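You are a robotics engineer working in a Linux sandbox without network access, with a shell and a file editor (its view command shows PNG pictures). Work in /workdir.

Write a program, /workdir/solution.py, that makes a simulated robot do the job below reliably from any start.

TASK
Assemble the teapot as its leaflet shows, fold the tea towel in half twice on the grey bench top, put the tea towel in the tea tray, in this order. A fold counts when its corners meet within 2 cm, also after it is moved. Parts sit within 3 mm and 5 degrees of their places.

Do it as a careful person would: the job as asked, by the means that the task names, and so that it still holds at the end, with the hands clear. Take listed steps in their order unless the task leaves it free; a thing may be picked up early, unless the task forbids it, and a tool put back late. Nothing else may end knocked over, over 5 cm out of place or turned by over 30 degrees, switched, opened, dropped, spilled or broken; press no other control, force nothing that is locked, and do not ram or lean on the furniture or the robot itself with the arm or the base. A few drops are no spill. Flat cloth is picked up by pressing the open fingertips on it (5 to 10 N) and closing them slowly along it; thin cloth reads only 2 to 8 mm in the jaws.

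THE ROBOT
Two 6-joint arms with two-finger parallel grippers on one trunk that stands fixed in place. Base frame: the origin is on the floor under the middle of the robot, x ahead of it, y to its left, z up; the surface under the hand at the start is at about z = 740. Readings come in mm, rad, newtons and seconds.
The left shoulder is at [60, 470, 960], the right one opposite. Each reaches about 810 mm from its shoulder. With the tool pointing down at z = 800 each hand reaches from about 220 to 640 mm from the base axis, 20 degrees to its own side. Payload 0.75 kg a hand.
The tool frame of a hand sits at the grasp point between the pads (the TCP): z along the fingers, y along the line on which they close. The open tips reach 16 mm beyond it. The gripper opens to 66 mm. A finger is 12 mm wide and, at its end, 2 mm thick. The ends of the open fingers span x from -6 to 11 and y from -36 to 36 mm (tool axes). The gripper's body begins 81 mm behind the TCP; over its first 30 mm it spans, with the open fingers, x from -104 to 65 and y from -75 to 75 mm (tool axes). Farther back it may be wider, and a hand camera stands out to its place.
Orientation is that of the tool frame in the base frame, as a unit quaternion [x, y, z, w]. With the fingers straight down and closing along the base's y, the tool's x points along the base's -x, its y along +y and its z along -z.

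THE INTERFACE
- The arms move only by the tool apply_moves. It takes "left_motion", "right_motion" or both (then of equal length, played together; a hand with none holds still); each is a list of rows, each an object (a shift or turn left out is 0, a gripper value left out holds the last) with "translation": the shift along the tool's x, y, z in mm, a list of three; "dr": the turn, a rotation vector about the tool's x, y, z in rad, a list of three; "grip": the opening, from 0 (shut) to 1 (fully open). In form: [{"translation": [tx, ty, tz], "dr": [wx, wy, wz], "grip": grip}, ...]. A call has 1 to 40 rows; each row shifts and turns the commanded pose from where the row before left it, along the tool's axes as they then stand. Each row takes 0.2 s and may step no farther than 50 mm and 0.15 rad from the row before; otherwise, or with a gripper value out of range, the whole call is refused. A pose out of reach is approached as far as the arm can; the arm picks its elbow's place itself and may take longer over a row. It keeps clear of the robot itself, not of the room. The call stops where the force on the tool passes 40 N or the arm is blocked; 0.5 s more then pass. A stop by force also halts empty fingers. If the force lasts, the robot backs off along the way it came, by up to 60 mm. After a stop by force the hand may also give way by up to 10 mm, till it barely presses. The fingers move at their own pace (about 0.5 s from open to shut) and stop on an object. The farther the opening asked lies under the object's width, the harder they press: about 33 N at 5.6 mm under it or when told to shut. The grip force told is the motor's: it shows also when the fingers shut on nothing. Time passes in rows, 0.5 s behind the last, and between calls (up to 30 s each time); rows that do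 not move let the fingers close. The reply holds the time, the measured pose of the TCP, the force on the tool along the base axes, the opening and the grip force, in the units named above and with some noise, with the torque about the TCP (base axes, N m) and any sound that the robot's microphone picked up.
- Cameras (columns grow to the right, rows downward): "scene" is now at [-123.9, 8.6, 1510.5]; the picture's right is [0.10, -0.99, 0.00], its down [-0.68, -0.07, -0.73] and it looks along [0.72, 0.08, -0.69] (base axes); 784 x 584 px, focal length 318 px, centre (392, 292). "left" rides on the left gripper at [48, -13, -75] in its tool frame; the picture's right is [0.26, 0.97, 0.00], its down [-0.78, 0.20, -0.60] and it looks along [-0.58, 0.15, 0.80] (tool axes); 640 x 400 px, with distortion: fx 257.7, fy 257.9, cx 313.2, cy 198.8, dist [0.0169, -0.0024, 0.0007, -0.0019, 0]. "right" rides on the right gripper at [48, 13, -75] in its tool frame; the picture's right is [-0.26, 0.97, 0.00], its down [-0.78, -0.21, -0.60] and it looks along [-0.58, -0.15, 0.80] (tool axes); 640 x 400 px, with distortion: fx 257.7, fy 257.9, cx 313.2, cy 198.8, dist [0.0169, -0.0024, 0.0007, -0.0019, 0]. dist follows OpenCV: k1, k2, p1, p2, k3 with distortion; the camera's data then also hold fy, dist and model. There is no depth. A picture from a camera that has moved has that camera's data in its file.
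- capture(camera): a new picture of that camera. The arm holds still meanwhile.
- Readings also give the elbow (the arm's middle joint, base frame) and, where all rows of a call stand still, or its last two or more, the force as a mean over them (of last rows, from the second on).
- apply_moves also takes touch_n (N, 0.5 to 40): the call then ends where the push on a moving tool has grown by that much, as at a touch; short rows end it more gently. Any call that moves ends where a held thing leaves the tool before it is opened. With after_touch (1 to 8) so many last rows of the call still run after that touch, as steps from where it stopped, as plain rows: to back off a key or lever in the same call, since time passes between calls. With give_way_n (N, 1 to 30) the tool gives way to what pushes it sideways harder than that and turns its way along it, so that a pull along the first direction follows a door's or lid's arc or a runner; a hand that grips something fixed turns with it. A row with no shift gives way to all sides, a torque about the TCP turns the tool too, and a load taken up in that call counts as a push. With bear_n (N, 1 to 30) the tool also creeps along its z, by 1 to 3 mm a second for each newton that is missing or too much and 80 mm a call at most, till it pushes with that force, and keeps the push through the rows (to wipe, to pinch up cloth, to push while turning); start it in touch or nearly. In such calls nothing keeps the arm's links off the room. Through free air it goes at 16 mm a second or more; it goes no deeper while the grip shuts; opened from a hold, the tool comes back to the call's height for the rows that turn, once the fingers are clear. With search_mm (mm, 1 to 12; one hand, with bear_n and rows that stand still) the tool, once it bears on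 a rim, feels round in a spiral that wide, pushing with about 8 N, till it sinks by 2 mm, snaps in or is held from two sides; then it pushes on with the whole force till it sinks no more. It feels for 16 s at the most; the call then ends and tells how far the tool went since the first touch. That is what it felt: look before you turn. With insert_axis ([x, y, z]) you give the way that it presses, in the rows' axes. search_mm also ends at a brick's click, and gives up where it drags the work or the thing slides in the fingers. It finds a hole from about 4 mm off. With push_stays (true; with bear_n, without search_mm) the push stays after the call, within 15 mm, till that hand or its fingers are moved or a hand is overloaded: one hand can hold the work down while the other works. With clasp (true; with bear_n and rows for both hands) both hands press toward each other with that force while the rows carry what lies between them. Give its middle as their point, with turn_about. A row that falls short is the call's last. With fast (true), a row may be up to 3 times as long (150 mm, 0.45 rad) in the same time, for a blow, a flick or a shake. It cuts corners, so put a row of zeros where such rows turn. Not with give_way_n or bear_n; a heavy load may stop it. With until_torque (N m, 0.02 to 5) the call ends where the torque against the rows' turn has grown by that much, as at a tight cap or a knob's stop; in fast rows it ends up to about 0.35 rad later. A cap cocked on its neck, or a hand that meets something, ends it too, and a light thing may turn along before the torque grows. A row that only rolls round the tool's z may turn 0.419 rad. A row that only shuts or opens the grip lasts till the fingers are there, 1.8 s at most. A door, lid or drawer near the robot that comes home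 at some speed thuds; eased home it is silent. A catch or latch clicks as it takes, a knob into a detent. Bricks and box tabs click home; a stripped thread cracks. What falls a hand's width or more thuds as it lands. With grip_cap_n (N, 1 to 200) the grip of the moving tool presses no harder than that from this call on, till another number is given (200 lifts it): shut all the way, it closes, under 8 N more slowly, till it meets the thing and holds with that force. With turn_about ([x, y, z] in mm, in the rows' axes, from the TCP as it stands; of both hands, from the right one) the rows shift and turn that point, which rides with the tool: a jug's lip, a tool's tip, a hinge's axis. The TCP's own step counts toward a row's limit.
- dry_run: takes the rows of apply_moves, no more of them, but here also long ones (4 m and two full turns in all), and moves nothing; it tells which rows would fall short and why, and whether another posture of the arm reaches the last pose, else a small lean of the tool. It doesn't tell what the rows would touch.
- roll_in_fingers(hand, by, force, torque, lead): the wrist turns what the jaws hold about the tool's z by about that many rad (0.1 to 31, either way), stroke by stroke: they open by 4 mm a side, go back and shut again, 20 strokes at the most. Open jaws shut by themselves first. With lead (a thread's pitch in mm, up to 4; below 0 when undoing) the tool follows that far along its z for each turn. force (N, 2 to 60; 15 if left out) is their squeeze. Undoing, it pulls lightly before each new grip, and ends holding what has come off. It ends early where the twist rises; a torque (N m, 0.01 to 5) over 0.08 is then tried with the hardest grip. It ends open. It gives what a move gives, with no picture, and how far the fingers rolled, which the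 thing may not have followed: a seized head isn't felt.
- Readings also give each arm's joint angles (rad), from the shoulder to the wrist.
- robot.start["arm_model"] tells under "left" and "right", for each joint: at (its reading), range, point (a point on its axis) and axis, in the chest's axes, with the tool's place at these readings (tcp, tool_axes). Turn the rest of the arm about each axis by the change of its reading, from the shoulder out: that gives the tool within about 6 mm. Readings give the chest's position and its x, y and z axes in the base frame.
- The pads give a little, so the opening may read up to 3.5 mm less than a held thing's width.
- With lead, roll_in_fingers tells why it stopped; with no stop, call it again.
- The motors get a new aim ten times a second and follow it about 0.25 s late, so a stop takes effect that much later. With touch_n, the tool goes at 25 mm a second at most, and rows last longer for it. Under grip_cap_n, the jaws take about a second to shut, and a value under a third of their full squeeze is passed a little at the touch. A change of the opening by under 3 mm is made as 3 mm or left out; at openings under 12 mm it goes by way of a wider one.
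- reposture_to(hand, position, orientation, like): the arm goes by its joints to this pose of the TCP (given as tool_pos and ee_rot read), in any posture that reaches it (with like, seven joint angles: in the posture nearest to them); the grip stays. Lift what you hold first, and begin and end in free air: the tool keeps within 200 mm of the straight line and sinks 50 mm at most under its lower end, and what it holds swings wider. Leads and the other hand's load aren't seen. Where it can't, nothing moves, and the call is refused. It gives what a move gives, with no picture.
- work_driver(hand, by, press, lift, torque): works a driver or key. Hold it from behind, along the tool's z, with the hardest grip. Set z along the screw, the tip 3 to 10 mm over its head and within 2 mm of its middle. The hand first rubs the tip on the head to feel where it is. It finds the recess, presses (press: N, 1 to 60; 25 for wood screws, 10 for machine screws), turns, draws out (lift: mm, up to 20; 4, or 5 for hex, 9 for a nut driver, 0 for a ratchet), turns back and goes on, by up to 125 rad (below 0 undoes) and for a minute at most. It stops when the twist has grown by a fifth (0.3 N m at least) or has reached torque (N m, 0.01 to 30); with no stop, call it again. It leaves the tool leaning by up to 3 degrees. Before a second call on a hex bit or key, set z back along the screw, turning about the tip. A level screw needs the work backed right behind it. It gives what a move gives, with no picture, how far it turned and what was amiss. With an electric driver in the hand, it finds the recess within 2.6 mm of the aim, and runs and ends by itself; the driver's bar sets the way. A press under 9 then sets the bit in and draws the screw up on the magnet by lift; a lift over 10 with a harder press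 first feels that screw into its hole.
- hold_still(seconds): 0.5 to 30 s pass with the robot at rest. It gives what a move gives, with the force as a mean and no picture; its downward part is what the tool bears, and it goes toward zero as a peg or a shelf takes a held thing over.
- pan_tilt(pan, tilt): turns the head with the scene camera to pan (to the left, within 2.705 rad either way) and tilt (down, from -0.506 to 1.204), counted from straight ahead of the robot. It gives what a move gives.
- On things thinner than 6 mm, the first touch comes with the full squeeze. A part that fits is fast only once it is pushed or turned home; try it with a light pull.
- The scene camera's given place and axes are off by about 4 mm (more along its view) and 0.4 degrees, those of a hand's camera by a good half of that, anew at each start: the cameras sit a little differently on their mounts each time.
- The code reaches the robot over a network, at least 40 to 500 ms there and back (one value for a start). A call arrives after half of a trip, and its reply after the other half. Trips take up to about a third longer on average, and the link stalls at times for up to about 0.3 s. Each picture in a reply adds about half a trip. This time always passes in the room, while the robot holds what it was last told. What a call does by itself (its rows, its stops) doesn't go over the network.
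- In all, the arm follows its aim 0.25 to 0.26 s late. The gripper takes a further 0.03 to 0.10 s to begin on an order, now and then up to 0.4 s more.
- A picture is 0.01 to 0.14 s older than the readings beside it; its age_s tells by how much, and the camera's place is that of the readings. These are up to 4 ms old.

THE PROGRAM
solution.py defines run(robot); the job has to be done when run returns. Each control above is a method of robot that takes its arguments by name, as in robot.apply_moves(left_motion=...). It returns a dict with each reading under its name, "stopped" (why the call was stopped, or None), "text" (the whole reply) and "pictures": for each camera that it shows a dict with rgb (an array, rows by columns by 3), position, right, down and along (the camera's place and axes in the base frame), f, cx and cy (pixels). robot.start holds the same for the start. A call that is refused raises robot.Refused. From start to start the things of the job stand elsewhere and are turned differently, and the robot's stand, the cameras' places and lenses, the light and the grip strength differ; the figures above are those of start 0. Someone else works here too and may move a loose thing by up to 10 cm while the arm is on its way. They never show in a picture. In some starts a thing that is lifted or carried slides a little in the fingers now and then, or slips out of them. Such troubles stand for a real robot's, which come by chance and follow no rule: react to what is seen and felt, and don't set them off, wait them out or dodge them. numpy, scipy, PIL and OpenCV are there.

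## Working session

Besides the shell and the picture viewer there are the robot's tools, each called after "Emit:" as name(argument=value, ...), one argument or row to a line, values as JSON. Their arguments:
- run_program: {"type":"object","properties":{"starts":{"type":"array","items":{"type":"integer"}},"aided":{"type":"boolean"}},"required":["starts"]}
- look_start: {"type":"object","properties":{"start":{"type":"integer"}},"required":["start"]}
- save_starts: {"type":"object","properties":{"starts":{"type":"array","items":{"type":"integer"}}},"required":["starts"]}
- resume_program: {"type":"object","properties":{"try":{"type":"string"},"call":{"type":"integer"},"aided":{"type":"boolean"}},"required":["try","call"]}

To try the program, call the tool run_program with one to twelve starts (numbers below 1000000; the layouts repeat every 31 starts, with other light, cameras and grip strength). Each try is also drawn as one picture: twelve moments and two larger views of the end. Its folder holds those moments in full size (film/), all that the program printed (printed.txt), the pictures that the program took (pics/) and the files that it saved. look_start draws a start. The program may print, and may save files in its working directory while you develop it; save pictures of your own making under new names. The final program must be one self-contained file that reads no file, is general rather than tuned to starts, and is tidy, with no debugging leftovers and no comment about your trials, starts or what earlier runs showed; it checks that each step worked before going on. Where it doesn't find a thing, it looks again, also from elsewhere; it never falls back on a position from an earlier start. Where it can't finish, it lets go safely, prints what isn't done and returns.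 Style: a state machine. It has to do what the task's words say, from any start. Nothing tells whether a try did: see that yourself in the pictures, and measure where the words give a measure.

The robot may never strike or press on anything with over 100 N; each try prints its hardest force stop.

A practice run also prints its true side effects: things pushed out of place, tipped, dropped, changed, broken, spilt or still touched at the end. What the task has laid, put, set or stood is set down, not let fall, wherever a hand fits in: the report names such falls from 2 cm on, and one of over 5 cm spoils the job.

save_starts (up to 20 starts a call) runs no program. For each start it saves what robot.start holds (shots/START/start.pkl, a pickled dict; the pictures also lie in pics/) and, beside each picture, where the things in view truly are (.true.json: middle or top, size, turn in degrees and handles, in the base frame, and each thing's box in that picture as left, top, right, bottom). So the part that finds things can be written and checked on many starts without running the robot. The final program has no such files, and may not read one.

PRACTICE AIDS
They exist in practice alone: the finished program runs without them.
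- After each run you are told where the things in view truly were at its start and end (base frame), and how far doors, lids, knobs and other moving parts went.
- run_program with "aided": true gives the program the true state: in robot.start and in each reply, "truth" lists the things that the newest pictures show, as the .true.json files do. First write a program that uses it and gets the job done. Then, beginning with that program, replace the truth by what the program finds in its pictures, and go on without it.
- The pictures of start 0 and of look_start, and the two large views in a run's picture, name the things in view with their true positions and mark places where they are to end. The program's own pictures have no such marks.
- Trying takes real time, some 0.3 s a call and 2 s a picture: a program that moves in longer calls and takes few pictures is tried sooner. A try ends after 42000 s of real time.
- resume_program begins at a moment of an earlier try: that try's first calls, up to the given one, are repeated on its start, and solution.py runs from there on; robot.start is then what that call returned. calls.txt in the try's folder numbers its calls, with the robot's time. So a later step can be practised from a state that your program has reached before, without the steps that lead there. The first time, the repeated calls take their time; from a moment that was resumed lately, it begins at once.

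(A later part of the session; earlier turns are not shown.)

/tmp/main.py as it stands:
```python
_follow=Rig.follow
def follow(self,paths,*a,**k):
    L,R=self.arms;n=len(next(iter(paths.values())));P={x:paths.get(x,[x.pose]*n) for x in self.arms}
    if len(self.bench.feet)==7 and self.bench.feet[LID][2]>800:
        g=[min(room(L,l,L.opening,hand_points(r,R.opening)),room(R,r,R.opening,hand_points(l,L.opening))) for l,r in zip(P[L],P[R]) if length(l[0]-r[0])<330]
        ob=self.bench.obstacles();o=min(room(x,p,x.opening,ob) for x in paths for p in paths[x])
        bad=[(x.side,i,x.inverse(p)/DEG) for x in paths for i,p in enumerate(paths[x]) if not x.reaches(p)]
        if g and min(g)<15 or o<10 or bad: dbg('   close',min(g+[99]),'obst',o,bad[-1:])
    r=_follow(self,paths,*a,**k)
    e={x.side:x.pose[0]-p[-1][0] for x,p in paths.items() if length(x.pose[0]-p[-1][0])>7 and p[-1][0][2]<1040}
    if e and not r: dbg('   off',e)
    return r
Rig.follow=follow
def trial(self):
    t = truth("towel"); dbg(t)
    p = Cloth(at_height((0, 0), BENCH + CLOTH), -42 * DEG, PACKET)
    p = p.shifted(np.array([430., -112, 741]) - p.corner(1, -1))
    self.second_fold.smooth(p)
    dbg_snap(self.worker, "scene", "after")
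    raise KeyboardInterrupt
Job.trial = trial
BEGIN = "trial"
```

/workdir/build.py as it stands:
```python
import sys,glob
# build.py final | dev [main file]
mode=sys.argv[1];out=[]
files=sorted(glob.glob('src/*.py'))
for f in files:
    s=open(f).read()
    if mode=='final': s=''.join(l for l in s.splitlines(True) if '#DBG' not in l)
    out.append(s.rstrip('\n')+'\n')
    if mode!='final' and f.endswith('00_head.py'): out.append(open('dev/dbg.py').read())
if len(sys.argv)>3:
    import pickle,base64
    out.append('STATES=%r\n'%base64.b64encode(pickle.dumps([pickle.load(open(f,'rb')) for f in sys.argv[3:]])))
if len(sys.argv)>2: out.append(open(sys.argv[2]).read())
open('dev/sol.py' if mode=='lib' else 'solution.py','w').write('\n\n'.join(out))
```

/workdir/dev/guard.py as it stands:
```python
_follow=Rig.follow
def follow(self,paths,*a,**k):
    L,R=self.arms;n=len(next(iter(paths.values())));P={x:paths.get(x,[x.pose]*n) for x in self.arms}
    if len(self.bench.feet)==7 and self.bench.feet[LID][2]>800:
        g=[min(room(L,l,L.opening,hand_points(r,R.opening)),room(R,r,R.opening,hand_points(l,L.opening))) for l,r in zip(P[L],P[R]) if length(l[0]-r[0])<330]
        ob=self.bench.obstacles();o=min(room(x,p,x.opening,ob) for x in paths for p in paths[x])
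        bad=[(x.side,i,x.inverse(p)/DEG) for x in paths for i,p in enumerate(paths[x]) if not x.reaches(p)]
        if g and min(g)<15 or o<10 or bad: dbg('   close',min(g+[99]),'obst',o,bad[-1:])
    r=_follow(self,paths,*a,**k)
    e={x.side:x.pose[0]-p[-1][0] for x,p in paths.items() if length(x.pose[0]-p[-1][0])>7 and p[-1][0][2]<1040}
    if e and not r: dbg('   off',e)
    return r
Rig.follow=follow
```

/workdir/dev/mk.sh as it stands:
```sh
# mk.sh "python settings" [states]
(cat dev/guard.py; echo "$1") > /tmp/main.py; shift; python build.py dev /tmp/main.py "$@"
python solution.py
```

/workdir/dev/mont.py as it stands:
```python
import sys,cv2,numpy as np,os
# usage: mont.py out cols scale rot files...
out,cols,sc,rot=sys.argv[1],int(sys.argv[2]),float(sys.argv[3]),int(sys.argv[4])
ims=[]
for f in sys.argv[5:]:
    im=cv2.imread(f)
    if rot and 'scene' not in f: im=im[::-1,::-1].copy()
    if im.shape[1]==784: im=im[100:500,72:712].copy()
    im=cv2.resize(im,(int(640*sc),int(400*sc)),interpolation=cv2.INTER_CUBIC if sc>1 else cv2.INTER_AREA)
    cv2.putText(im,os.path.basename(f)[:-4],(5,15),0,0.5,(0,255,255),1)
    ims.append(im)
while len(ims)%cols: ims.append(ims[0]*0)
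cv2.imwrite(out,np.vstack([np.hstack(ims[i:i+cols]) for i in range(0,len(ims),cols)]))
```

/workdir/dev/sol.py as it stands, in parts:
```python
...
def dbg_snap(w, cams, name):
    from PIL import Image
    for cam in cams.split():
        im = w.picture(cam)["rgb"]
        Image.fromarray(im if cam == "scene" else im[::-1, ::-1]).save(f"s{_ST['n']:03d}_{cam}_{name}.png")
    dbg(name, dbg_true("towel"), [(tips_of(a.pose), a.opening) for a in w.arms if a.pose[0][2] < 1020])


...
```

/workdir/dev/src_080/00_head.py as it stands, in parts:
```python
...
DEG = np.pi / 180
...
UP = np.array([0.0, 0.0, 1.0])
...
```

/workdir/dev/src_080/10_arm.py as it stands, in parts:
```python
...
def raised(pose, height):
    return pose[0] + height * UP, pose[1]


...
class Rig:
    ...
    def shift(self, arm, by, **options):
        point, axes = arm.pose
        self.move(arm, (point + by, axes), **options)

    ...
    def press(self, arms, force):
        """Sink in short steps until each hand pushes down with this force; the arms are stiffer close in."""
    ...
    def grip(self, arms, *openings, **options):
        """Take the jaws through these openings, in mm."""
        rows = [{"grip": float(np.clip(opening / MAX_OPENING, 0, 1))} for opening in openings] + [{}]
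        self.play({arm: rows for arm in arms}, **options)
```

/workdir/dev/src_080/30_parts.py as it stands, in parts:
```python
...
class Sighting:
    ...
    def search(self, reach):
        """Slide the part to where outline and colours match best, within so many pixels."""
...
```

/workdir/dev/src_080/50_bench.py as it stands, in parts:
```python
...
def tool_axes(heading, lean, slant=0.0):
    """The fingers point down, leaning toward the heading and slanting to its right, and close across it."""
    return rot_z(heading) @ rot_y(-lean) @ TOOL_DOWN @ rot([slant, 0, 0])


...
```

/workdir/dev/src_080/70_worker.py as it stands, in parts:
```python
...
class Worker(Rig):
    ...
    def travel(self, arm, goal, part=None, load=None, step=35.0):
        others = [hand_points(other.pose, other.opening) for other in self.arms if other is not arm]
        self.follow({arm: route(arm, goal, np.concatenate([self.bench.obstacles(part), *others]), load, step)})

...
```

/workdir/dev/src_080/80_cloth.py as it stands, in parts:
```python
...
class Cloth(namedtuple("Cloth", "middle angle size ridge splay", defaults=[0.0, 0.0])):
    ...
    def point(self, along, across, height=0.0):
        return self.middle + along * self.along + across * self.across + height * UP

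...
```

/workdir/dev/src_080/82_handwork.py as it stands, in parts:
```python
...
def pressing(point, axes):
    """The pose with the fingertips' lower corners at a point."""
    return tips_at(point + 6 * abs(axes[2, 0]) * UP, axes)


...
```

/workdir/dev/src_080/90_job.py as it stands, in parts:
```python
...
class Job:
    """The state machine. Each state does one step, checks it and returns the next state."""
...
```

View /workdir/dev/t1.png

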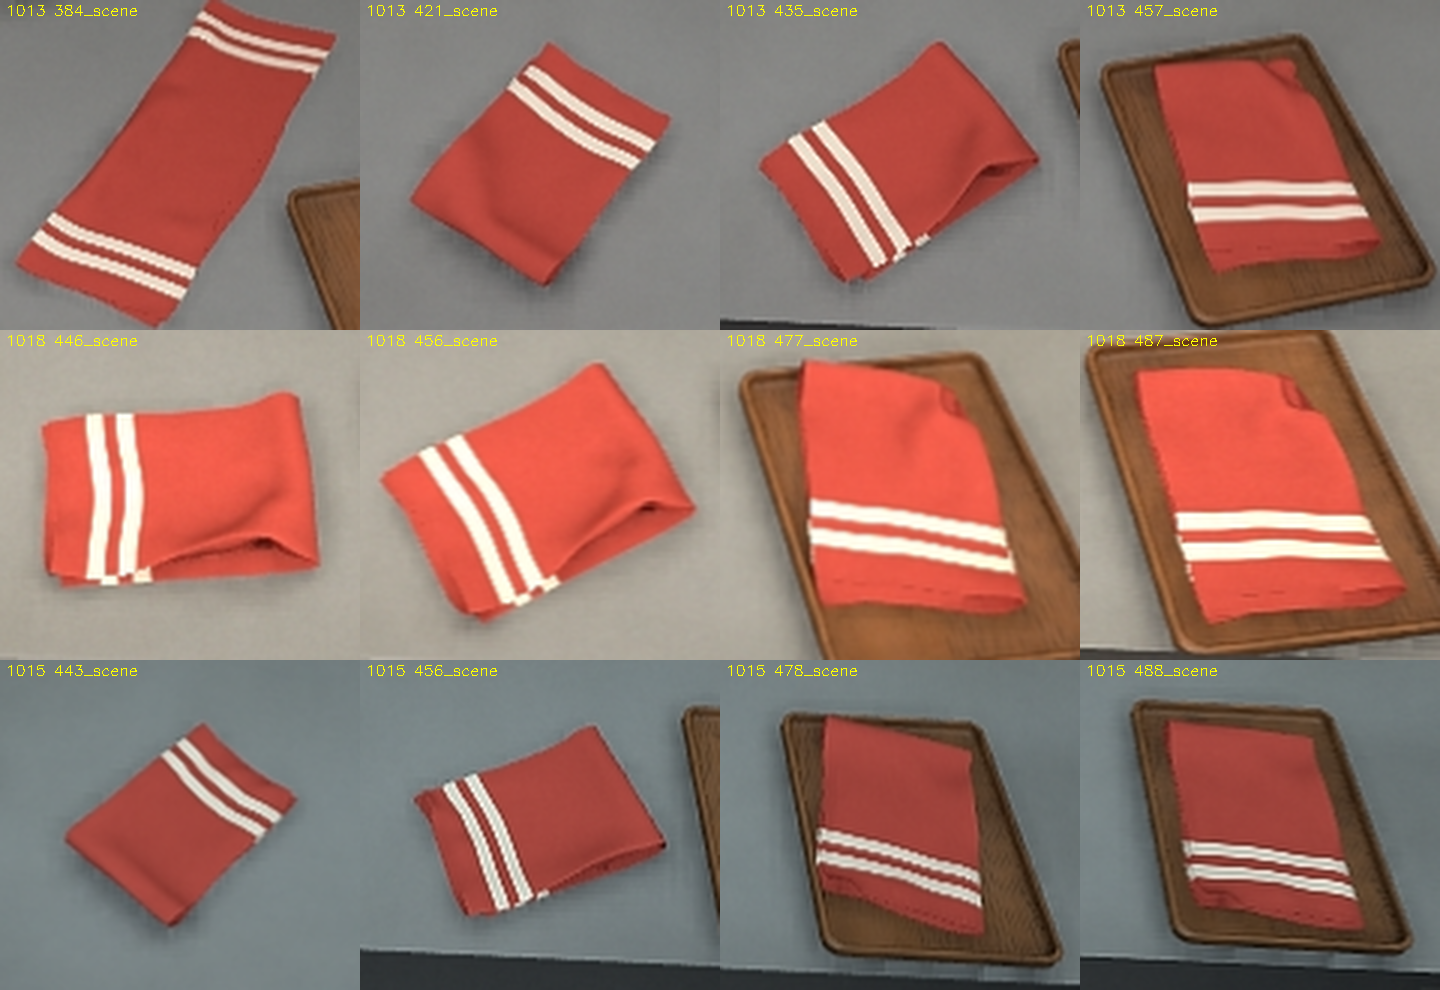

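```bash
cd /workdir && cat > dev/hump.py <<'E'
import sys,re,numpy as np
R=[]
for d in sys.argv[1:]:
    S=[];more=ang=bite=None;st=''
    for l in open(d+'/log.txt'):
        m=re.search(r'STATE (\w+)',l)
        if m: st=m[1]
        m=re.search(r'\] more (\S+)',l)
        if m: more=float(m[1])
        m=re.search(r'\] bite \[(.*?)\]',l)
        if m: bite=np.array(m[1].split(),float)[:2].round()
        m=re.search(r'fold place \S+ \[.*?\] \[.*?\] (\S+)',l)
        if m: ang=float(m[1])
        m=re.match(r'\[(\d+) \d+\] (\w+) .*?TRUE (\[\[.*?\]\]) top (\S+) sides \[(.*?)\]',l)
        if m: S.append((st,m[2],np.array(eval(m[3]),float),float(m[4]),m[5].split()))
    g=lambda c:round(np.linalg.norm(c[:,None]-c,axis=2).max())
    f=[s for s in S if s[1]=='free'];lo=[s for s in S if s[1]=='low'];i=[k for k,s in enumerate(S) if s[0]=='put_in_tray']
    if not f: continue
    a=np.radians(ang or 0);Rm=np.array([[np.cos(a),-np.sin(a),0],[np.sin(a),np.cos(a),0],[0,0,1]])
    rel=lambda c,k:str(((c[k]-c[1])@Rm).round().astype(int).tolist()).replace(' ','')
    t=f' pre top {S[i[0]-1][3]:.0f} gap {g(S[i[0]-1][2])} end {g(S[-1][2])}' if i else ''
    R.append((f[-1][3],f'{d[5:8]}_{d[14:]:4} ang {ang} more {more:.0f} bite {bite} low {rel(lo[-1][2],2)}{rel(lo[-1][2],3)} free {rel(f[-1][2],2)} top {f[-1][3]:.0f} gap {g(f[-1][2])}'+t))
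for r in sorted(R): print(r[1])
E
python dev/hump.py runs/07[5-9]_* runs/085*
```

```text
076_276  ang -35.0 more -4 bite [48. 36.] low [-19,4,49][-17,3,43] free [-7,-9,5] top 760 gap 15 pre top 760 gap 14 end 12
077_280  ang -30.0 more 11 bite [42. 38.] low [-15,2,35][-12,2,26] free [-7,-3,5] top 760 gap 13 pre top 760 gap 13 end 14
078_302  ang -35.0 more 13 bite [38. 36.] low [-8,9,44][-4,9,35] free [9,-1,4] top 760 gap 10 pre top 760 gap 11 end 11
079_314  ang -35.0 more 8 bite [42. 35.] low [-17,5,46][-13,5,38] free [-1,-2,5] top 760 gap 5 pre top 760 gap 5 end 6
079_322  ang -30.0 more 10 bite [45. 37.] low [-16,1,45][-9,6,33] free [-2,0,5] top 760 gap 9 pre top 759 gap 10 end 11
076_221  ang -25.0 more 23 bite [33. 33.] low [-7,5,38][-6,3,33] free [14,0,1] top 761 gap 15 pre top 762 gap 14 end 15
076_238  ang -25.0 more -5 bite [48. 32.] low [-17,0,51][-13,0,42] free [-5,-9,4] top 761 gap 14 pre top 761 gap 14 end 13
076_251  ang -35.0 more -4 bite [44. 36.] low [-12,-2,44][-9,-1,36] free [2,-8,4] top 761 gap 9 pre top 761 gap 9 end 5
076_258  ang -35.0 more 22 bite [32. 36.] low [-6,3,44][-2,1,36] free [9,-5,5] top 761 gap 13 pre top 762 gap 12 end 10
076_259  ang -25.0 more 5 bite [42. 37.] low [-15,-4,43][-12,-1,35] free [-6,-11,4] top 761 gap 13 pre top 761 gap 13 end 10
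076_269  ang -25.0 more 0 bite [44. 35.] low [-14,1,47][-11,2,40] free [-2,-5,4] top 761 gap 11 pre top 761 gap 11 end 11
077_283  ang -25.0 more 11 bite [40. 35.] low [-12,0,41][-8,0,31] free [2,-6,4] top 761 gap 8 pre top 761 gap 9 end 6
077_284  ang -35.0 more 3 bite [42. 38.] low [-19,-1,49][-13,-2,38] free [-3,-7,4] top 761 gap 9 pre top 761 gap 9 end 6
078_297  ang -35.0 more 17 bite [39. 41.] low [-7,8,40][-5,7,33] free [3,0,5] top 761 gap 7 pre top 760 gap 7 end 8
078_301  ang -35.0 more -3 bite [46. 40.] low [-14,6,48][-11,4,39] free [-4,-3,5] top 761 gap 12 pre top 762 gap 11 end 13
078_305  ang -35.0 more 11 bite [40. 36.] low [-13,4,44][-11,3,37] free [-1,-3,4] top 761 gap 7 pre top 760 gap 7 end 10
079_311  ang -30.0 more 15 bite [42. 37.] low [-10,10,40][-8,10,32] free [2,2,5] top 761 gap 9 pre top 765 gap 12 end 13
079_321  ang -25.0 more 4 bite [43. 36.] low [-12,2,46][-10,2,38] free [-1,-4,5] top 761 gap 8 pre top 761 gap 8 end 6
076_236  ang -35.0 more 9 bite [39. 38.] low [-14,4,43][-9,5,33] free [2,-2,5] top 762 gap 7 pre top 761 gap 7 end 9
076_240  ang -35.0 more -1 bite [45. 32.] low [-18,-3,43][-15,-2,36] free [-5,-9,4] top 762 gap 12 pre top 761 gap 13 end 10
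076_250  ang -30.0 more 7 bite [39. 31.] low [-14,-2,45][-9,0,39] free [1,-10,5] top 762 gap 11 pre top 761 gap 10 end 7
076_267  ang -35.0 more 2 bite [40. 34.] low [-17,-1,46][-13,-1,39] free [-3,-8,4] top 762 gap 9 pre top 761 gap 10 end 7
076_277  ang -35.0 more -2 bite [44. 37.] low [-17,-1,48][-11,1,38] free [-1,-8,4] top 762 gap 9 pre top 761 gap 9 end 8
077_279  ang -25.0 more 2 bite [43. 36.] low [-14,1,47][-9,3,37] free [-3,-5,5] top 762 gap 11 pre top 762 gap 11 end 9
077_285  ang -35.0 more -7 bite [50. 35.] low [-22,-3,54][-17,-3,44] free [-9,-11,4] top 762 gap 19 pre top 761 gap 17 end 17
077_286  ang -35.0 more 3 bite [44. 38.] low [-16,0,48][-14,-1,42] free [-2,-9,5] top 762 gap 10 pre top 760 gap 10 end 6
077_287  ang -35.0 more 8 bite [39. 34.] low [-9,0,45][-7,-1,38] free [1,-9,4] top 762 gap 10 pre top 761 gap 10 end 7
077_292  ang -35.0 more 20 bite [38. 36.] low [-8,2,43][-3,3,34] free [9,-6,5] top 762 gap 12 pre top 762 gap 12 end 10
077_293  ang -35.0 more 8 bite [39. 38.] low [-13,1,46][-7,3,35] free [-2,-9,4] top 762 gap 10 pre top 761 gap 9 end 8
078_295  ang -35.0 more 8 bite [42. 32.] low [-14,1,44][-11,2,38] free [0,-7,4] top 762 gap 8 pre top 761 gap 8 end 6
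078_296  ang -30.0 more 2 bite [42. 35.] low [-13,3,48][-8,4,38] free [3,-5,5] top 762 gap 9 pre top 760 gap 8 end 7
078_298  ang -35.0 more 16 bite [38. 33.] low [-10,6,44][-7,6,35] free [5,-2,5] top 762 gap 7 pre top 761 gap 7 end 10
078_303  ang -35.0 more 8 bite [41. 38.] low [-11,5,40][-7,3,32] free [1,-3,4] top 762 gap 6 pre top 761 gap 7 end 5
079_306  ang -35.0 more 23 bite [35. 36.] low [-11,4,40][-10,3,35] free [10,-5,3] top 762 gap 13 pre top 763 gap 13 end 14
079_308  ang -35.0 more 0 bite [47. 36.] low [-15,5,50][-10,5,40] free [-2,-6,4] top 762 gap 11 pre top 762 gap 11 end 9
079_312  ang -35.0 more 9 bite [43. 36.] low [-19,0,47][-14,0,39] free [-7,-9,4] top 762 gap 12 pre top 762 gap 12 end 11
079_313  ang -35.0 more 5 bite [40. 35.] low [-12,4,48][-11,2,42] free [0,-6,4] top 762 gap 7 pre top 761 gap 7 end 6
079_320  ang -35.0 more 8 bite [42. 32.] low [-16,5,48][-12,6,40] free [1,-4,6] top 762 gap 7 pre top 760 gap 7 end 6
085_1008 ang -35.0 more 14 bite [38. 31.] low [-11,5,44][-8,4,38] free [3,-8,5] top 762 gap 10 pre top 761 gap 9 end 8
077_288  ang -40.0 more 9 bite [40. 32.] low [-15,1,45][-11,0,38] free [-1,-10,4] top 763 gap 11 pre top 762 gap 10 end 6
079_307  ang -35.0 more 9 bite [39. 38.] low [-13,2,45][-7,3,36] free [0,-4,5] top 763 gap 6 pre top 762 gap 7 end 6
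078_294  ang -35.0 more 12 bite [39. 37.] low [-13,6,40][-7,7,30] free [1,-2,4] top 764 gap 6 pre top 763 gap 7 end 9
078_299  ang -35.0 more 19 bite [38. 36.] low [-11,2,40][-5,4,30] free [4,-4,5] top 764 gap 8 pre top 761 gap 9 end 9
079_310  ang -25.0 more 1 bite [40. 35.] low [-5,5,48][-4,7,42] free [5,-4,4] top 765 gap 9 pre top 764 gap 10 end 11
078_300  ang -25.0 more -1 bite [43. 31.] low [-10,1,47][-9,1,41] free [-1,-10,4] top 768 gap 11 pre top 766 gap 11 end 13
085_1001 ang -40.0 more -1 bite [41. 37.] low [-14,1,48][-11,0,38] free [-3,-8,4] top 772 gap 9 pre top 769 gap 10 end 14
078_304  ang -30.0 more 6 bite [41. 38.] low [-15,3,44][-8,6,33] free [-2,-6,5] top 773 gap 8 pre top 770 gap 7 end 11
079_309  ang -35.0 more -3 bite [45. 38.] low [-17,3,47][-13,1,38] free [-6,-7,5] top 774 gap 14 pre top 773 gap 13 end 17
```

```bash
cd /workdir && for r in 064 066 068 070 072 073 074 075 076 077 078; do f=$(ls -d runs/${r}_* | head -1); echo $r $(ls -d runs/${r}_* | wc -l) $(grep -h "self.bite\[0\]" $f/solution.py) $(grep -h "WAY = (224" $f/solution.py| cut -c1-120); done; cat > dev/reg.py <<'E'
import sys,re,numpy as np
np.set_printoptions(precision=2,suppress=True)
D=[]
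for l in sys.stdin:
    m=re.match(r'(\d+)_(\d+) +ang (\S+) more (\S+) bite \[(.*?)\] low (\[.*?\])(\[.*?\]) free (\[.*?\]) top (\d+)',l)
    if m: D.append([int(m[1]),float(m[4]),*map(float,m[5].split()),*eval(m[6]),*eval(m[7]),*eval(m[8]),int(m[9])])
D=np.array(D);print(len(D))
X=np.c_[np.ones(len(D)),D[:,0]<78,D[:,1]-8,D[:,2]-41,D[:,3]-36]
for n,k in (('low al',4),('low ac',5),('low z',6),('low3 al',7),('low3 z',9),('free al',10),('free ac',11),('top',13)):
    for cols in ([0,1],[0,1,2],[0,1,3],[0,1,2,3,4]):
        b=np.linalg.lstsq(X[:,cols],D[:,k],rcond=None)[0];print(n,cols,b,(D[:,k]-X[:,cols]@b).std().round(2))
print(np.polyfit(D[:,2]-41,D[:,1],1),(D[:,1]-np.polyval(np.polyfit(D[:,2]-41,D[:,1],1),D[:,2]-41)).std())
E
python dev/hump.py runs/07[5-9]_* runs/085* | python dev/reg.py
```

```text
064 3
066 1 spot = packet.corner(1, -1) + rot_z(packet.angle) @ [14 - self.bite[0] - behind, self.bite[1] + 1, height] WAY = (224, 210, -15), (159, 172, -2), (110, 118, -5), (64, 80, -10), (27, 48, -22), (7, 30, -35)
068 12 spot = packet.corner(1, -1) + rot_z(packet.angle) @ [14 - self.bite[0] - behind, self.bite[1] + 1, height] WAY = (224, 210, -15), (159, 172, -2), (110, 118, -5), (64, 80, -10), (27, 48, -22), (7, 30, -35)
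070 1 spot = packet.corner(1, -1) + rot_z(packet.angle) @ [14 - self.bite[0] - behind, self.bite[1] + 1, height] WAY = (224, 210, -15), (159, 172, -2), (110, 118, -5), (64, 80, -10), (27, 48, -22), (7, 30, -35)
072 1 spot = packet.corner(1, -1) + rot_z(packet.angle) @ [14 - self.bite[0] - behind, self.bite[1] + 1, height] WAY = (224, 210, -15), (159, 172, -2), (110, 118, -5), (64, 80, -10), (27, 48, -22), (7, 30, -35)
073 1 spot = packet.corner(1, -1) + rot_z(packet.angle) @ [14 - self.bite[0] - behind, self.bite[1] + 1, height] WAY = (224, 210, -15), (159, 172, -2), (110, 118, -5), (64, 80, -10), (27, 48, -22), (7, 30, -35)
074 1 spot = packet.corner(1, -1) + rot_z(packet.angle) @ [14 - self.bite[0] - behind, self.bite[1] + 1, height] WAY = (224, 210, -15), (159, 172, -2), (110, 118, -5), (64, 80, -10), (27, 48, -22), (7, 30, -35)
075 1 spot = packet.corner(1, -1) + rot_z(packet.angle) @ [14 - self.bite[0] - behind, self.bite[1] + 1, height] WAY = (224, 210, -15), (159, 172, -2), (110, 118, -5), (64, 80, -10), (27, 48, -22), (7, 30, -35)
076 12 spot = packet.corner(1, -1) + rot_z(packet.angle) @ [14 - self.bite[0] - behind, self.bite[1] + 1, height] WAY = (224, 210, -15), (159, 172, -2), (110, 118, -5), (64, 80, -10), (27, 48, -22), (7, 30, -35)
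077 12 spot = packet.corner(1, -1) + rot_z(packet.angle) @ [14 - self.bite[0] - behind, self.bite[1] + 1, height] WAY = (224, 210, -15), (159, 172, -2), (110, 118, -5), (64, 80, -10), (27, 48, -22), (7, 30, -35)
078 12 spot = packet.corner(1, -1) + rot_z(packet.angle) @ [15 - self.bite[0] - behind, self.bite[1] + 4, height] WAY = (224, 210, -15), (159, 172, -2), (110, 118, -5), (64, 80, -10), (27, 48, -22), (7, 30, -35)
48
low al [0, 1] [-12.58  -1.65] 3.56
low al [0, 1, 2] [-12.6   -0.91   0.28] 2.86
low al [0, 1, 3] [-12.49  -1.3   -0.73] 2.46
low al [0, 1, 2, 3, 4] [-12.48  -1.34  -0.03  -0.78   0.03] 2.45
low ac [0, 1] [ 4.08 -3.76] 2.43
low ac [0, 1, 2] [ 4.07 -3.39  0.14] 2.18
low ac [0, 1, 3] [ 4.1  -3.65 -0.24] 2.28
low ac [0, 1, 2, 3, 4] [ 4.09 -3.27  0.15  0.02  0.21] 2.13
low z [0, 1] [44.81  0.37] 3.56
low z [0, 1, 2] [44.83 -0.53 -0.35] 2.42
low z [0, 1, 3] [44.74  0.08  0.61] 2.82
low z [0, 1, 2, 3, 4] [44.8  -0.65 -0.35 -0.   -0.22] 2.37
low3 al [0, 1] [-8.96 -1.4 ] 3.29
low3 al [0, 1, 2] [-8.98 -0.68  0.27] 2.57
low3 al [0, 1, 3] [-8.88 -1.08 -0.68] 2.26
low3 al [0, 1, 2, 3, 4] [-8.86 -0.96  0.01 -0.67  0.19] 2.22
low3 z [0, 1] [36.54  0.42] 3.73
low3 z [0, 1, 2] [36.56 -0.4  -0.31] 2.9
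low3 z [0, 1, 3] [36.48  0.18  0.49] 3.3
low3 z [0, 1, 2, 3, 4] [36.5  -0.77 -0.37 -0.14 -0.54] 2.58
free al [0, 1] [ 0.65 -1.38] 4.7
free al [0, 1, 2] [ 0.62 -0.18  0.46] 3.21
free al [0, 1, 3] [ 0.78 -0.87 -1.07] 2.79
free al [0, 1, 2, 3, 4] [ 0.7  -0.77  0.13 -0.83 -0.23] 2.7
free ac [0, 1] [-4.27 -2.96] 2.87
free ac [0, 1, 2] [-4.28 -2.45  0.2 ] 2.46
free ac [0, 1, 3] [-4.24 -2.82 -0.28] 2.69
free ac [0, 1, 2, 3, 4] [-4.25 -2.13  0.27  0.18  0.41] 2.23
top [0, 1] [763.38  -1.88] 2.88
top [0, 1, 2] [763.39  -2.18  -0.11] 2.75
top [0, 1, 3] [763.38  -1.9    0.04] 2.87
top [0, 1, 2, 3, 4] [763.5   -2.46  -0.35  -0.59   0.11] 2.51
[-1.81  7.48] 4.120523907839116
```

```bash
cd /workdir && cat > /tmp/tr.txt <<'E'
def trial(self):
    w = self.worker; arm = w.right; tow = self.tow; p = self.towel
    dbg_snap(w, "scene", "before")
    w.grip([arm], 24)
    pose = pressing(p.point(-42, 50), tool_axes(p.angle + np.pi / 2, 20 * DEG))
    w.travel(arm, raised(pose, 60))
    dbg_snap(w, "right", "above")
    tow.press({arm: pose})
    dbg_snap(w, "right", "pressed")
    w.shift(arm, 60 * UP, step=10)
    dbg_snap(w, "right", "after")
    return self.look_at_towel
Job.trial = trial
BEGIN = "trial"
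E
sh dev/mk.sh "$(cat /tmp/tr.txt)" runs/085_start1001/state458.pkl; grep -n "STATE" runs/078_start304/log.txt runs/079_start309/log.txt runs/078_start300/log.txt | grep -A2 fold_again
```

```text
runs/078_start304/log.txt:232:[403 808] STATE fold_again
runs/078_start304/log.txt:243:[423 840] STATE look_at_towel
runs/078_start304/log.txt:250:[427 847] STATE slide_towel
--
runs/079_start309/log.txt:228:[400 779] STATE fold_again
runs/079_start309/log.txt:240:[420 808] STATE look_at_towel
runs/079_start309/log.txt:247:[424 816] STATE slide_towel
--
runs/078_start300/log.txt:235:[385 792] STATE fold_again
runs/078_start300/log.txt:246:[405 825] STATE look_at_towel
runs/078_start300/log.txt:253:[409 833] STATE slide_towel
```

Emit:
resume_program(
  try="085_start1001",
  call=458,
  aided=true,
)

```text
start 1001: the program ran to its end; ended at 994 s after 60 calls; force stops 0; side effects: none; picture: runs/089_start1001/film.png
truly, at the start (base frame, mm): teapot warmer base middle [526.0, 275.0, 746.0], turned -172.0 degrees; candle dish middle [643.0, -465.0, 746.0], turned -85.0 degrees; tealight middle [607.0, -210.0, 748.0], turned 31.0 degrees; warmer ring middle [685.0, 412.0, 762.0], turned 33.0 degrees; enamel teapot middle [358.0, 295.0, 786.0], turned -101.0 degrees; tea strainer middle [504.0, 442.0, 773.0], turned -16.0 degrees; teapot lid middle [631.0, -320.0, 756.0], turned 115.0 degrees; tea towel middle [413.0, -59.0, 741.0], its own corners [[260.0, -260.0, 741.0], [541.0, -269.0, 741.0], [559.0, 133.0, 741.0], [278.0, 142.0, 744.0]], 100% lying open; grey bench top top [600.0, -50.0, 740.0], turned -90.0 degrees; tray top [384.0, -427.0, 746.0], turned -96.0 degrees; tea tray middle [384.0, -427.0, 749.0], turned -96.0 degrees
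truly, at the end (base frame, mm): teapot warmer base middle [526.0, 275.0, 746.0], turned -172.0 degrees; tealight middle [526.0, 275.0, 758.0], turned 100.0 degrees; warmer ring middle [526.0, 274.0, 768.0], turned -47.0 degrees; enamel teapot middle [526.0, 275.0, 831.0], turned -179.0 degrees; tea strainer middle [526.0, 275.0, 855.0], turned -36.0 degrees; teapot lid middle [526.0, 276.0, 897.0], turned -168.0 degrees; tea towel middle [388.0, -434.0, 750.0], its own corners [[291.0, -364.0, 749.0], [296.0, -364.0, 747.0], [304.0, -361.0, 752.0], [296.0, -358.0, 749.0]], 27% lying open; grey bench top top [600.0, -50.0, 740.0], turned -90.0 degrees; tray top [384.0, -427.0, 746.0], turned -96.0 degrees; tea tray middle [384.0, -427.0, 749.0], turned -96.0 degrees
All done.
```

```bash
cd /workdir && grep -E "TRUE \[\[|pressed" runs/089_start1001/log.txt | cut -c1-150; P=runs/089_start1001; python dev/mont.py dev/t2.png 2 1 0 $P/s*above.png $P/s*pressed.png $P/s*after.png $P/s*pinched.png $P/s*lifted.png $P/s*loose.png
```

```text
[1 874] before TRUE [[427, -100, 743], [425, -96, 741], [418, -100, 745], [420, -101, 743]] top 772.0 sides [201 142 196 134] open 0.28 d01 5 d23 3 d0
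[4 882] above TRUE [[427, -100, 743], [425, -96, 741], [418, -100, 745], [420, -101, 743]] top 772.0 sides [201 142 196 134] open 0.28 d01 5 d23 3 d03
[10 892] pressed [(array([2. , 2.5, 1.3]), array([-3. , -4.5,  8.4]))]
[11 892] pressed TRUE [[427, -98, 743], [425, -95, 741], [418, -96, 745], [419, -100, 743]] top 769.0 sides [198 140 191 139] open 0.28 d01 4 d23 5 d0
[13 894] after TRUE [[427, -99, 743], [425, -95, 741], [418, -98, 745], [419, -101, 743]] top 766.0 sides [200 142 194 139] open 0.28 d01 5 d23 4 d03 
[17 902] see TRUE [[427, -99, 743], [425, -95, 741], [418, -98, 745], [419, -101, 743]] top 766.0 sides [200 142 194 139] open 0.28 d01 5 d23 4 d03 8 
[24 919] pressed [(array([1.8, 0.5, 2.3]), array([0.7, 1.1, 7.7]))]
[31 944] see TRUE [[420, -61, 743], [419, -65, 741], [426, -66, 745], [427, -63, 743]] top 764.0 sides [196 139 199 142] open 0.28 d01 5 d23 4 d03 7 d
[41 960] pressed [(array([-0.3,  0.2, -0.5]), array([-1.2, -0.2,  8.5]))]
[43 965] shut [3.5] TRUE [[417, -58, 743], [417, -63, 741], [424, -65, 745], [424, -61, 743]] top 770.0 sides [192 138 194 119] open 0.27 d01 5 d23 4 
[44 965] pinched TRUE [[417, -58, 743], [417, -63, 741], [424, -65, 745], [424, -61, 743]] top 770.0 sides [192 138 194 119] open 0.27 d01 5 d23 4 d03
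[46 967] lifted TRUE [[418, -60, 743], [418, -64, 741], [424, -67, 745], [425, -63, 743]] top 785.0 sides [189 138 183 130] open 0.26 d01 4 d23 5 d03 
[49 974] towing TRUE [[358, -308, 770], [360, -311, 767], [366, -319, 772], [365, -309, 771]] top 787.0 sides [182 131 181 127] open 0.25 d01 5 d23 10
[51 980] towed TRUE [[291, -364, 749], [296, -364, 747], [305, -361, 752], [296, -358, 749]] top 772.0 sides [198 139 185 128] open 0.27 d01 5 d23 10 
[54 985] loose TRUE [[291, -364, 749], [296, -364, 747], [304, -361, 752], [296, -358, 749]] top 772.0 sides [198 139 199 132] open 0.27 d01 5 d23 9 d
[58 992] see TRUE [[291, -364, 749], [296, -364, 747], [304, -361, 752], [296, -358, 749]] top 772.0 sides [198 139 199 132] open 0.27 d01 5 d23 9 d03
```

View /workdir/dev/t2.png

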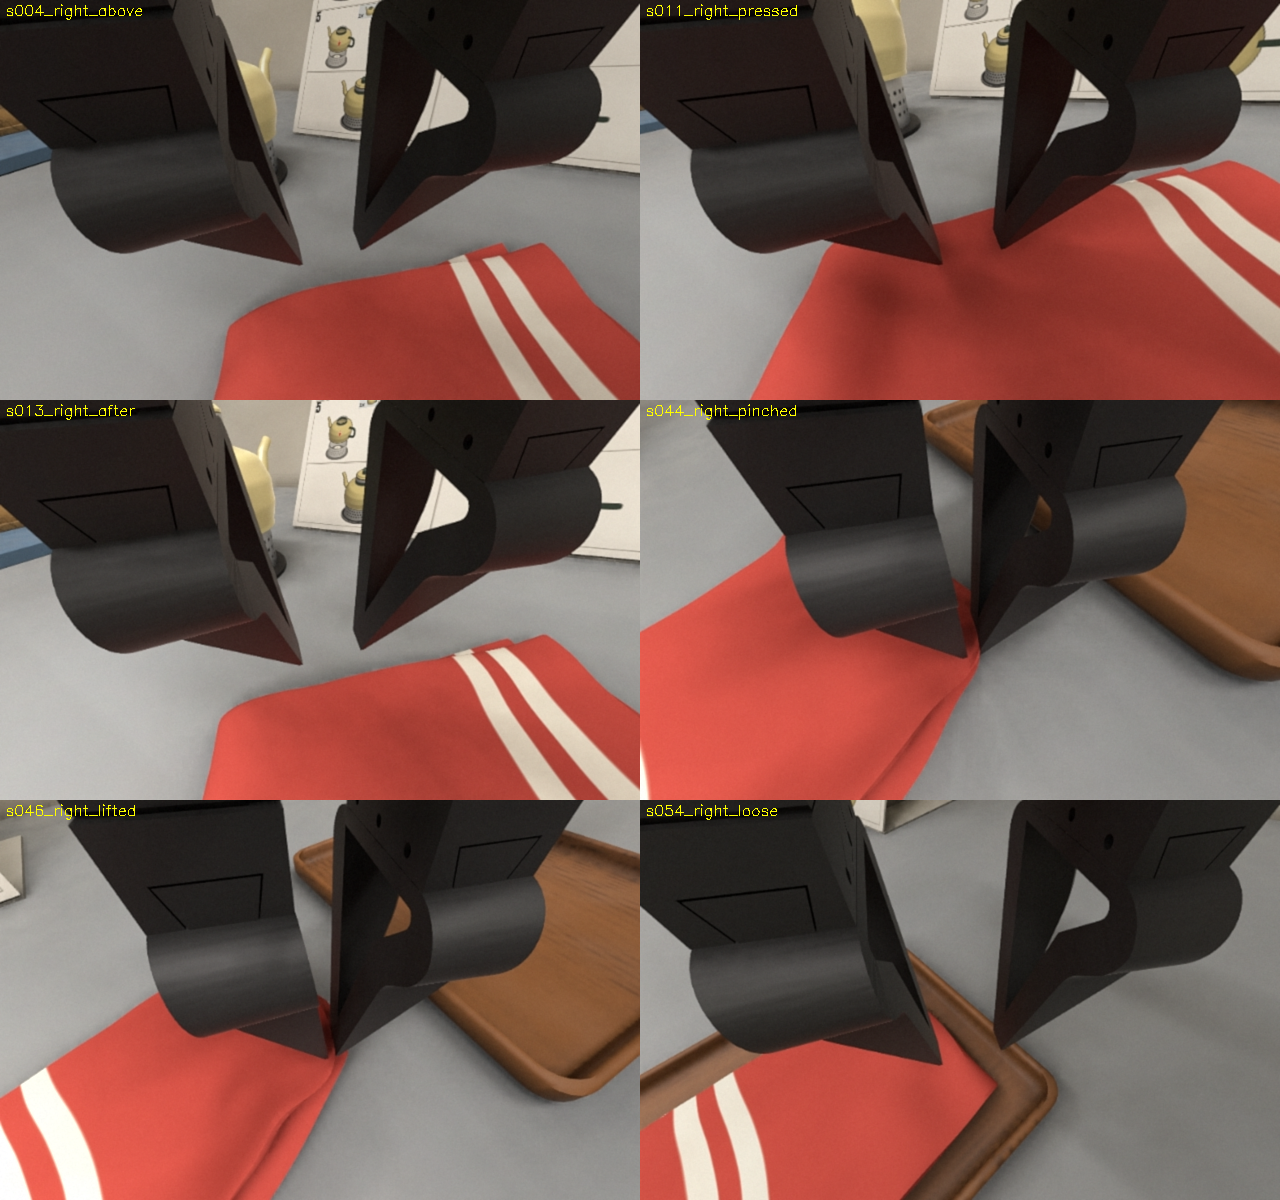

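```bash
cd /workdir && python dev/tw3.py runs/07[89]_* runs/085* runs/089* | sed 's/towed\S* //; s/loose\S* //; s/_start/_/'
```

```text
078_294 pre[[6,-1],[5,1],[-1,-1]] w4.2 pinche[[-1,0],[0,1],[-1,2]]120 lifted[[-1,0],[0,1],[-2,2]]119 towing[[-4,2],[-4,3],[-5,4]]110 see[[-1,2],[-1,4],[-2,5]] =9
078_295 pre[[6,-1],[1,-7],[1,-5]] w5.0 pinche[[0,1],[1,1],[-1,1]]105 lifted[[0,0],[0,0],[-2,1]]103 towing[[-2,2],[1,2],[0,3]]100 see[[-1,1],[1,2],[0,2]] =6
078_296 pre[[5,0],[5,-6],[3,-4]] w6.8 pinche[[0,0],[-1,0],[0,1]]117 lifted[[0,0],[-1,1],[-1,3]]115 towing[[-2,0],[-4,2],[-4,3]]109 see[[-1,2],[-1,2],[-1,3]] =15
078_297 pre[[6,0],[4,0],[1,1]] w6.1 pinche[[1,1],[0,1],[0,2]]110 lifted[[1,1],[0,1],[0,2]]109 towing[[-2,2],[-1,3],[-3,4]]106 see[[0,1],[0,2],[-1,5]] =8
078_298 pre[[7,0],[6,-2],[4,0]] w7.2 pinche[[1,1],[0,1],[0,2]]97 lifted[[0,0],[0,0],[0,1]]95 towing[[-1,1],[-2,2],[-3,5]]85 see[[-2,1],[0,1],[1,2]] =14
078_299 pre[[7,-1],[7,-3],[4,-4]] w6.6 pinche[[-1,0],[-1,1],[-1,3]]113 lifted[[0,0],[0,2],[-1,3]]111 towing[[-2,1],[-1,2],[0,5]]114 see[[-1,1],[1,3],[1,5]] =9
078_300 pre[[6,-2],[4,-7],[0,-11]] w2.2 pinche[[0,1],[0,1],[-1,2]]129 lifted[[-1,1],[1,1],[-1,2]]128 towing[[-2,3],[-2,4],[-7,5]]120 see[[-2,3],[-2,5],[-8,8]] =12
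078_301 pre[[6,-1],[-4,-3],[-5,-3]] w4.1 pinche[[1,1],[1,1],[-1,3]]127 lifted[[0,0],[0,0],[-3,3]]124 towing[[-2,1],[-1,3],[-2,7]]113 see[[1,2],[2,4],[2,7]] =10
078_302 pre[[6,0],[10,0],[9,-1]] w3.0 pinche[[0,1],[0,4],[-2,6]]112 lifted[[0,0],[0,4],[-2,5]]111 towing[[-2,0],[-1,4],[-2,6]]116 see[[-1,1],[-1,4],[-1,6]] =11
078_303 pre[[6,0],[3,-4],[0,-2]] w4.6 pinche[[0,1],[1,2],[-1,1]]112 lifted[[0,0],[0,1],[-1,1]]111 towing[[-2,1],[-1,2],[-1,3]]107 see[[-1,1],[-1,3],[0,3]] =5
078_304 pre[[4,-2],[3,-3],[-2,-5]] w3.8 pinche[[-1,0],[0,0],[0,0]]99 lifted[[-1,0],[-1,1],[-1,0]]99 towing[[0,3],[-1,3],[-8,4]]107 see[[0,2],[1,3],[-5,3]] =11
078_305 pre[[5,-1],[2,-2],[-1,-1]] w4.2 pinche[[0,0],[-1,1],[-2,1]]123 lifted[[0,-1],[-1,0],[-2,1]]121 towing[[-3,1],[-5,1],[-5,2]]113 see[[0,0],[-2,0],[-2,2]] =9
079_306 pre[[6,-4],[13,-3],[11,-3]] w2.9 pinche[[0,1],[1,4],[-3,5]]115 lifted[[0,0],[0,4],[-5,5]]113 towing[[-3,2],[0,6],[-6,7]]120 see[[-2,2],[1,5],[-4,7]] =14
079_307 pre[[5,-2],[5,-2],[1,-3]] w5.8 pinche[[1,1],[1,2],[0,4]]126 lifted[[0,2],[0,2],[-1,4]]123 towing[[-2,1],[-1,3],[-1,4]]111 see[[-2,3],[0,4],[2,5]] =6
079_308 pre[[7,0],[-1,-6],[-2,-6]] w3.8 pinche[[0,0],[1,0],[0,3]]102 lifted[[-1,1],[0,0],[-1,4]]100 towing[[-2,3],[0,3],[-2,6]]98 see[[1,1],[0,2],[0,6]] =15
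079_309 pre[[7,0],[-3,-9],[-4,-7]] w2.6 pinche[[0,0],[0,1],[0,0]]114 lifted[[0,0],[1,1],[-1,0]]112 towing[[-1,1],[-1,1],[-7,2]]116 see[[0,1],[1,2],[-5,3]] =17
079_310 pre[[7,-2],[9,-1],[6,-3]] w3.0 pinche[[0,0],[0,0],[-5,4]]111 lifted[[0,0],[-1,0],[-5,4]]110 towing[[-2,2],[-3,3],[-10,7]]110 see[[-1,2],[-2,3],[-9,7]] =11
079_311 pre[[9,-2],[3,3],[-1,4]] w6.3 pinche[[0,1],[0,1],[-2,2]]110 lifted[[-1,1],[-1,1],[-2,2]]107 towing[[-4,2],[-1,4],[-1,5]]99 see[[12,0],[13,1],[15,1]] =28
079_312 pre[[4,-2],[-3,-10],[-6,-9]] w3.5 pinche[[0,0],[0,1],[-1,2]]107 lifted[[-1,1],[1,1],[-2,3]]105 towing[[-2,2],[1,3],[-2,5]]100 see[[0,1],[0,4],[-1,6]] =16
079_313 pre[[5,-2],[1,-5],[0,-5]] w5.9 pinche[[0,1],[1,1],[0,2]]111 lifted[[0,1],[1,1],[-1,3]]109 towing[[-2,2],[0,2],[-1,5]]102 see[[-1,2],[0,2],[1,5]] =14
079_314 pre[[2,-3],[-1,-5],[-2,-2]] w3.5 pinche[[0,0],[0,1],[-1,1]]111 lifted[[0,0],[0,1],[0,2]]110 towing[[0,2],[-1,4],[-2,5]]100 see[[10,2],[9,4],[9,5]] =18
079_320 pre[[5,-1],[6,-1],[1,-3]] w4.6 pinche[[0,0],[-1,1],[0,4]]109 lifted[[0,-1],[0,1],[0,3]]108 towing[[-2,1],[-2,3],[0,5]]107 see[[-1,1],[-1,3],[1,7]] =6
079_321 pre[[5,-3],[-1,-6],[-2,-5]] w4.3 pinche[[1,1],[0,1],[1,2]]114 lifted[[1,0],[1,1],[1,2]]112 towing[[-2,2],[0,2],[1,4]]105 see[[-1,2],[0,2],[1,3]] =6
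079_322 pre[[6,-3],[-1,-4],[-3,0]] w3.4 pinche[[0,0],[0,1],[0,1]]116 lifted[[0,0],[1,1],[-1,2]]115 towing[[-3,2],[-2,4],[-4,4]]109 see[[-1,5],[0,5],[0,5]] =9
085_1001 pre[[4,-1],[-1,-7],[-3,-8]] w3.2 pinche[[0,0],[1,0],[0,0]]104 lifted[[0,0],[1,0],[0,0]]103 towing[[0,2],[0,1],[-6,3]]109 see[[0,1],[0,1],[-6,4]] =14
085_1008 pre[[5,-1],[6,-6],[4,-6]] w4.0 pinche[[0,0],[0,0],[-3,2]]105 lifted[[0,0],[0,0],[-5,1]]104 towing[[-2,3],[-1,3],[-5,3]]109 see[[-2,2],[0,2],[-4,2]] =8
089_1001 pre[[4,-2],[0,-8],[-2,-7]] w3.5 pinche[[1,1],[0,1],[-1,0]]102 lifted[[0,1],[-1,1],[-2,1]]101 towing[[0,3],[0,3],[-7,4]]109 see[[1,2],[0,2],[-5,3]] =14
```

```bash
cd /workdir && cat > dev/peek.py <<'E'
def run(robot):
    for cam in ("left", "right", "scene"):
        robot.capture(camera=cam)
E
cp dev/peek.py solution.py; grep -n capture runs/088_start1015/calls.txt | tail -14 | tr '\n' ';'; sed -n 375,402p runs/088_start1015/calls.txt | tr '\n' ';'
```

```text
336:336 676.5 s capture;344:344 703.3 s capture;357:357 741.8 s capture;359:359 744.1 s capture;361:361 749.9 s capture;376:376 788.3 s capture;383:383 810.2 s capture;395:395 846.2 s capture;408:408 887.7 s capture;410:410 889.8 s capture;412:412 894.4 s capture;429:429 936.1 s capture;439:439 958.1 s capture;441:441 960.2 s capture;375 788.1 s apply_moves;376 788.3 s capture;377 795.6 s apply_moves;378 798.1 s apply_moves;379 800.8 s apply_moves;380 801.9 s apply_moves;381 807.1 s apply_moves;382 810.0 s apply_moves;383 810.2 s capture;384 817.2 s apply_moves;385 819.0 s apply_moves;386 821.7 s apply_moves;387 823.0 s apply_moves;388 825.1 s apply_moves;389 827.4 s apply_moves;390 829.3 s apply_moves;391 830.7 s apply_moves;392 838.4 s apply_moves;393 844.9 s apply_moves;394 846.0 s pan_tilt;395 846.2 s capture;396 849.1 s apply_moves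;397 855.0 s apply_moves;398 856.9 s apply_moves;399 859.4 s apply_moves;400 860.6 s apply_moves;401 861.9 s apply_moves;402 863.2 s apply_moves;
```

Emit:
resume_program(
  try="080_start1001",
  call=429,
  aided=true,
)

```text
start 1001: the program ran to its end; ended at 860 s after 3 calls; force stops 0; side effects: tt towel is still touched; picture: runs/090_start1001/film.png
truly, at the start (base frame, mm): teapot warmer base middle [526.0, 275.0, 746.0], turned -172.0 degrees; candle dish middle [643.0, -465.0, 746.0], turned -85.0 degrees; tealight middle [607.0, -210.0, 748.0], turned 31.0 degrees; warmer ring middle [685.0, 412.0, 762.0], turned 33.0 degrees; enamel teapot middle [358.0, 295.0, 786.0], turned -101.0 degrees; tea strainer middle [504.0, 442.0, 773.0], turned -16.0 degrees; teapot lid middle [631.0, -320.0, 756.0], turned 115.0 degrees; tea towel middle [413.0, -59.0, 741.0], its own corners [[260.0, -260.0, 741.0], [541.0, -269.0, 741.0], [559.0, 133.0, 741.0], [278.0, 142.0, 744.0]], 100% lying open; grey bench top top [600.0, -50.0, 740.0], turned -90.0 degrees; tray top [384.0, -427.0, 746.0], turned -96.0 degrees; tea tray middle [384.0, -427.0, 749.0], turned -96.0 degrees
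truly, at the end (base frame, mm): teapot warmer base middle [526.0, 275.0, 746.0], turned -172.0 degrees; warmer ring middle [527.0, 276.0, 768.0], turned -42.0 degrees; enamel teapot middle [526.0, 276.0, 831.0], turned 180.0 degrees; tea strainer middle [526.0, 276.0, 855.0], turned -35.0 degrees; tea towel middle [535.0, -120.0, 750.0], its own corners [[653.0, -301.0, 743.0], [648.0, -297.0, 741.0], [356.0, -36.0, 741.0], [349.0, -56.0, 763.0]], 49% lying open; grey bench top top [600.0, -50.0, 740.0], turned -90.0 degrees; tray top [384.0, -427.0, 746.0], turned -96.0 degrees; teapot leaflet middle [770.0, 92.0, 873.0], turned -90.0 degrees; tea tray middle [384.0, -427.0, 749.0], turned -96.0 degrees
```

Emit:
resume_program(
  try="080_start1001",
  call=432,
  aided=true,
)

```text
start 1001: the program ran to its end; ended at 866 s after 3 calls; force stops 0; side effects: tt towel is still touched; picture: runs/091_start1001/film.png
truly, at the start (base frame, mm): teapot warmer base middle [526.0, 275.0, 746.0], turned -172.0 degrees; candle dish middle [643.0, -465.0, 746.0], turned -85.0 degrees; tealight middle [607.0, -210.0, 748.0], turned 31.0 degrees; warmer ring middle [685.0, 412.0, 762.0], turned 33.0 degrees; enamel teapot middle [358.0, 295.0, 786.0], turned -101.0 degrees; tea strainer middle [504.0, 442.0, 773.0], turned -16.0 degrees; teapot lid middle [631.0, -320.0, 756.0], turned 115.0 degrees; tea towel middle [413.0, -59.0, 741.0], its own corners [[260.0, -260.0, 741.0], [541.0, -269.0, 741.0], [559.0, 133.0, 741.0], [278.0, 142.0, 744.0]], 100% lying open; grey bench top top [600.0, -50.0, 740.0], turned -90.0 degrees; tray top [384.0, -427.0, 746.0], turned -96.0 degrees; tea tray middle [384.0, -427.0, 749.0], turned -96.0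 degrees
truly, at the end (base frame, mm): teapot warmer base middle [526.0, 275.0, 746.0], turned -172.0 degrees; warmer ring middle [527.0, 276.0, 768.0], turned -42.0 degrees; enamel teapot middle [526.0, 276.0, 831.0], turned 180.0 degrees; tea towel middle [536.0, -116.0, 744.0], its own corners [[649.0, -301.0, 743.0], [644.0, -297.0, 741.0], [368.0, -43.0, 747.0], [362.0, -34.0, 772.0]], 51% lying open; grey bench top top [600.0, -50.0, 740.0], turned -90.0 degrees; tray top [384.0, -427.0, 746.0], turned -96.0 degrees; teapot leaflet middle [770.0, 92.0, 873.0], turned -90.0 degrees; tea tray middle [384.0, -427.0, 749.0], turned -96.0 degrees
```

Emit:
resume_program(
  try="080_start1001",
  call=433,
  aided=true,
)

```text
start 1001: the program ran to its end; ended at 871 s after 3 calls; force stops 0; side effects: tt towel is still touched; picture: runs/092_start1001/film.png
truly, at the start (base frame, mm): teapot warmer base middle [526.0, 275.0, 746.0], turned -172.0 degrees; candle dish middle [643.0, -465.0, 746.0], turned -85.0 degrees; tealight middle [607.0, -210.0, 748.0], turned 31.0 degrees; warmer ring middle [685.0, 412.0, 762.0], turned 33.0 degrees; enamel teapot middle [358.0, 295.0, 786.0], turned -101.0 degrees; tea strainer middle [504.0, 442.0, 773.0], turned -16.0 degrees; teapot lid middle [631.0, -320.0, 756.0], turned 115.0 degrees; tea towel middle [413.0, -59.0, 741.0], its own corners [[260.0, -260.0, 741.0], [541.0, -269.0, 741.0], [559.0, 133.0, 741.0], [278.0, 142.0, 744.0]], 100% lying open; grey bench top top [600.0, -50.0, 740.0], turned -90.0 degrees; tray top [384.0, -427.0, 746.0], turned -96.0 degrees; tea tray middle [384.0, -427.0, 749.0], turned -96.0 degrees
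truly, at the end (base frame, mm): teapot warmer base middle [526.0, 275.0, 746.0], turned -172.0 degrees; warmer ring middle [527.0, 276.0, 768.0], turned -42.0 degrees; enamel teapot middle [526.0, 276.0, 831.0], turned 180.0 degrees; tea strainer middle [526.0, 276.0, 855.0], turned -35.0 degrees; teapot lid middle [526.0, 275.0, 897.0], turned -169.0 degrees; tea towel middle [349.0, 47.0, 813.0], its own corners [[430.0, -112.0, 743.0], [425.0, -107.0, 741.0], [230.0, 59.0, 931.0], [243.0, 56.0, 953.0]], 35% lying open; grey bench top top [600.0, -50.0, 740.0], turned -90.0 degrees; tray top [384.0, -427.0, 746.0], turned -96.0 degrees
```

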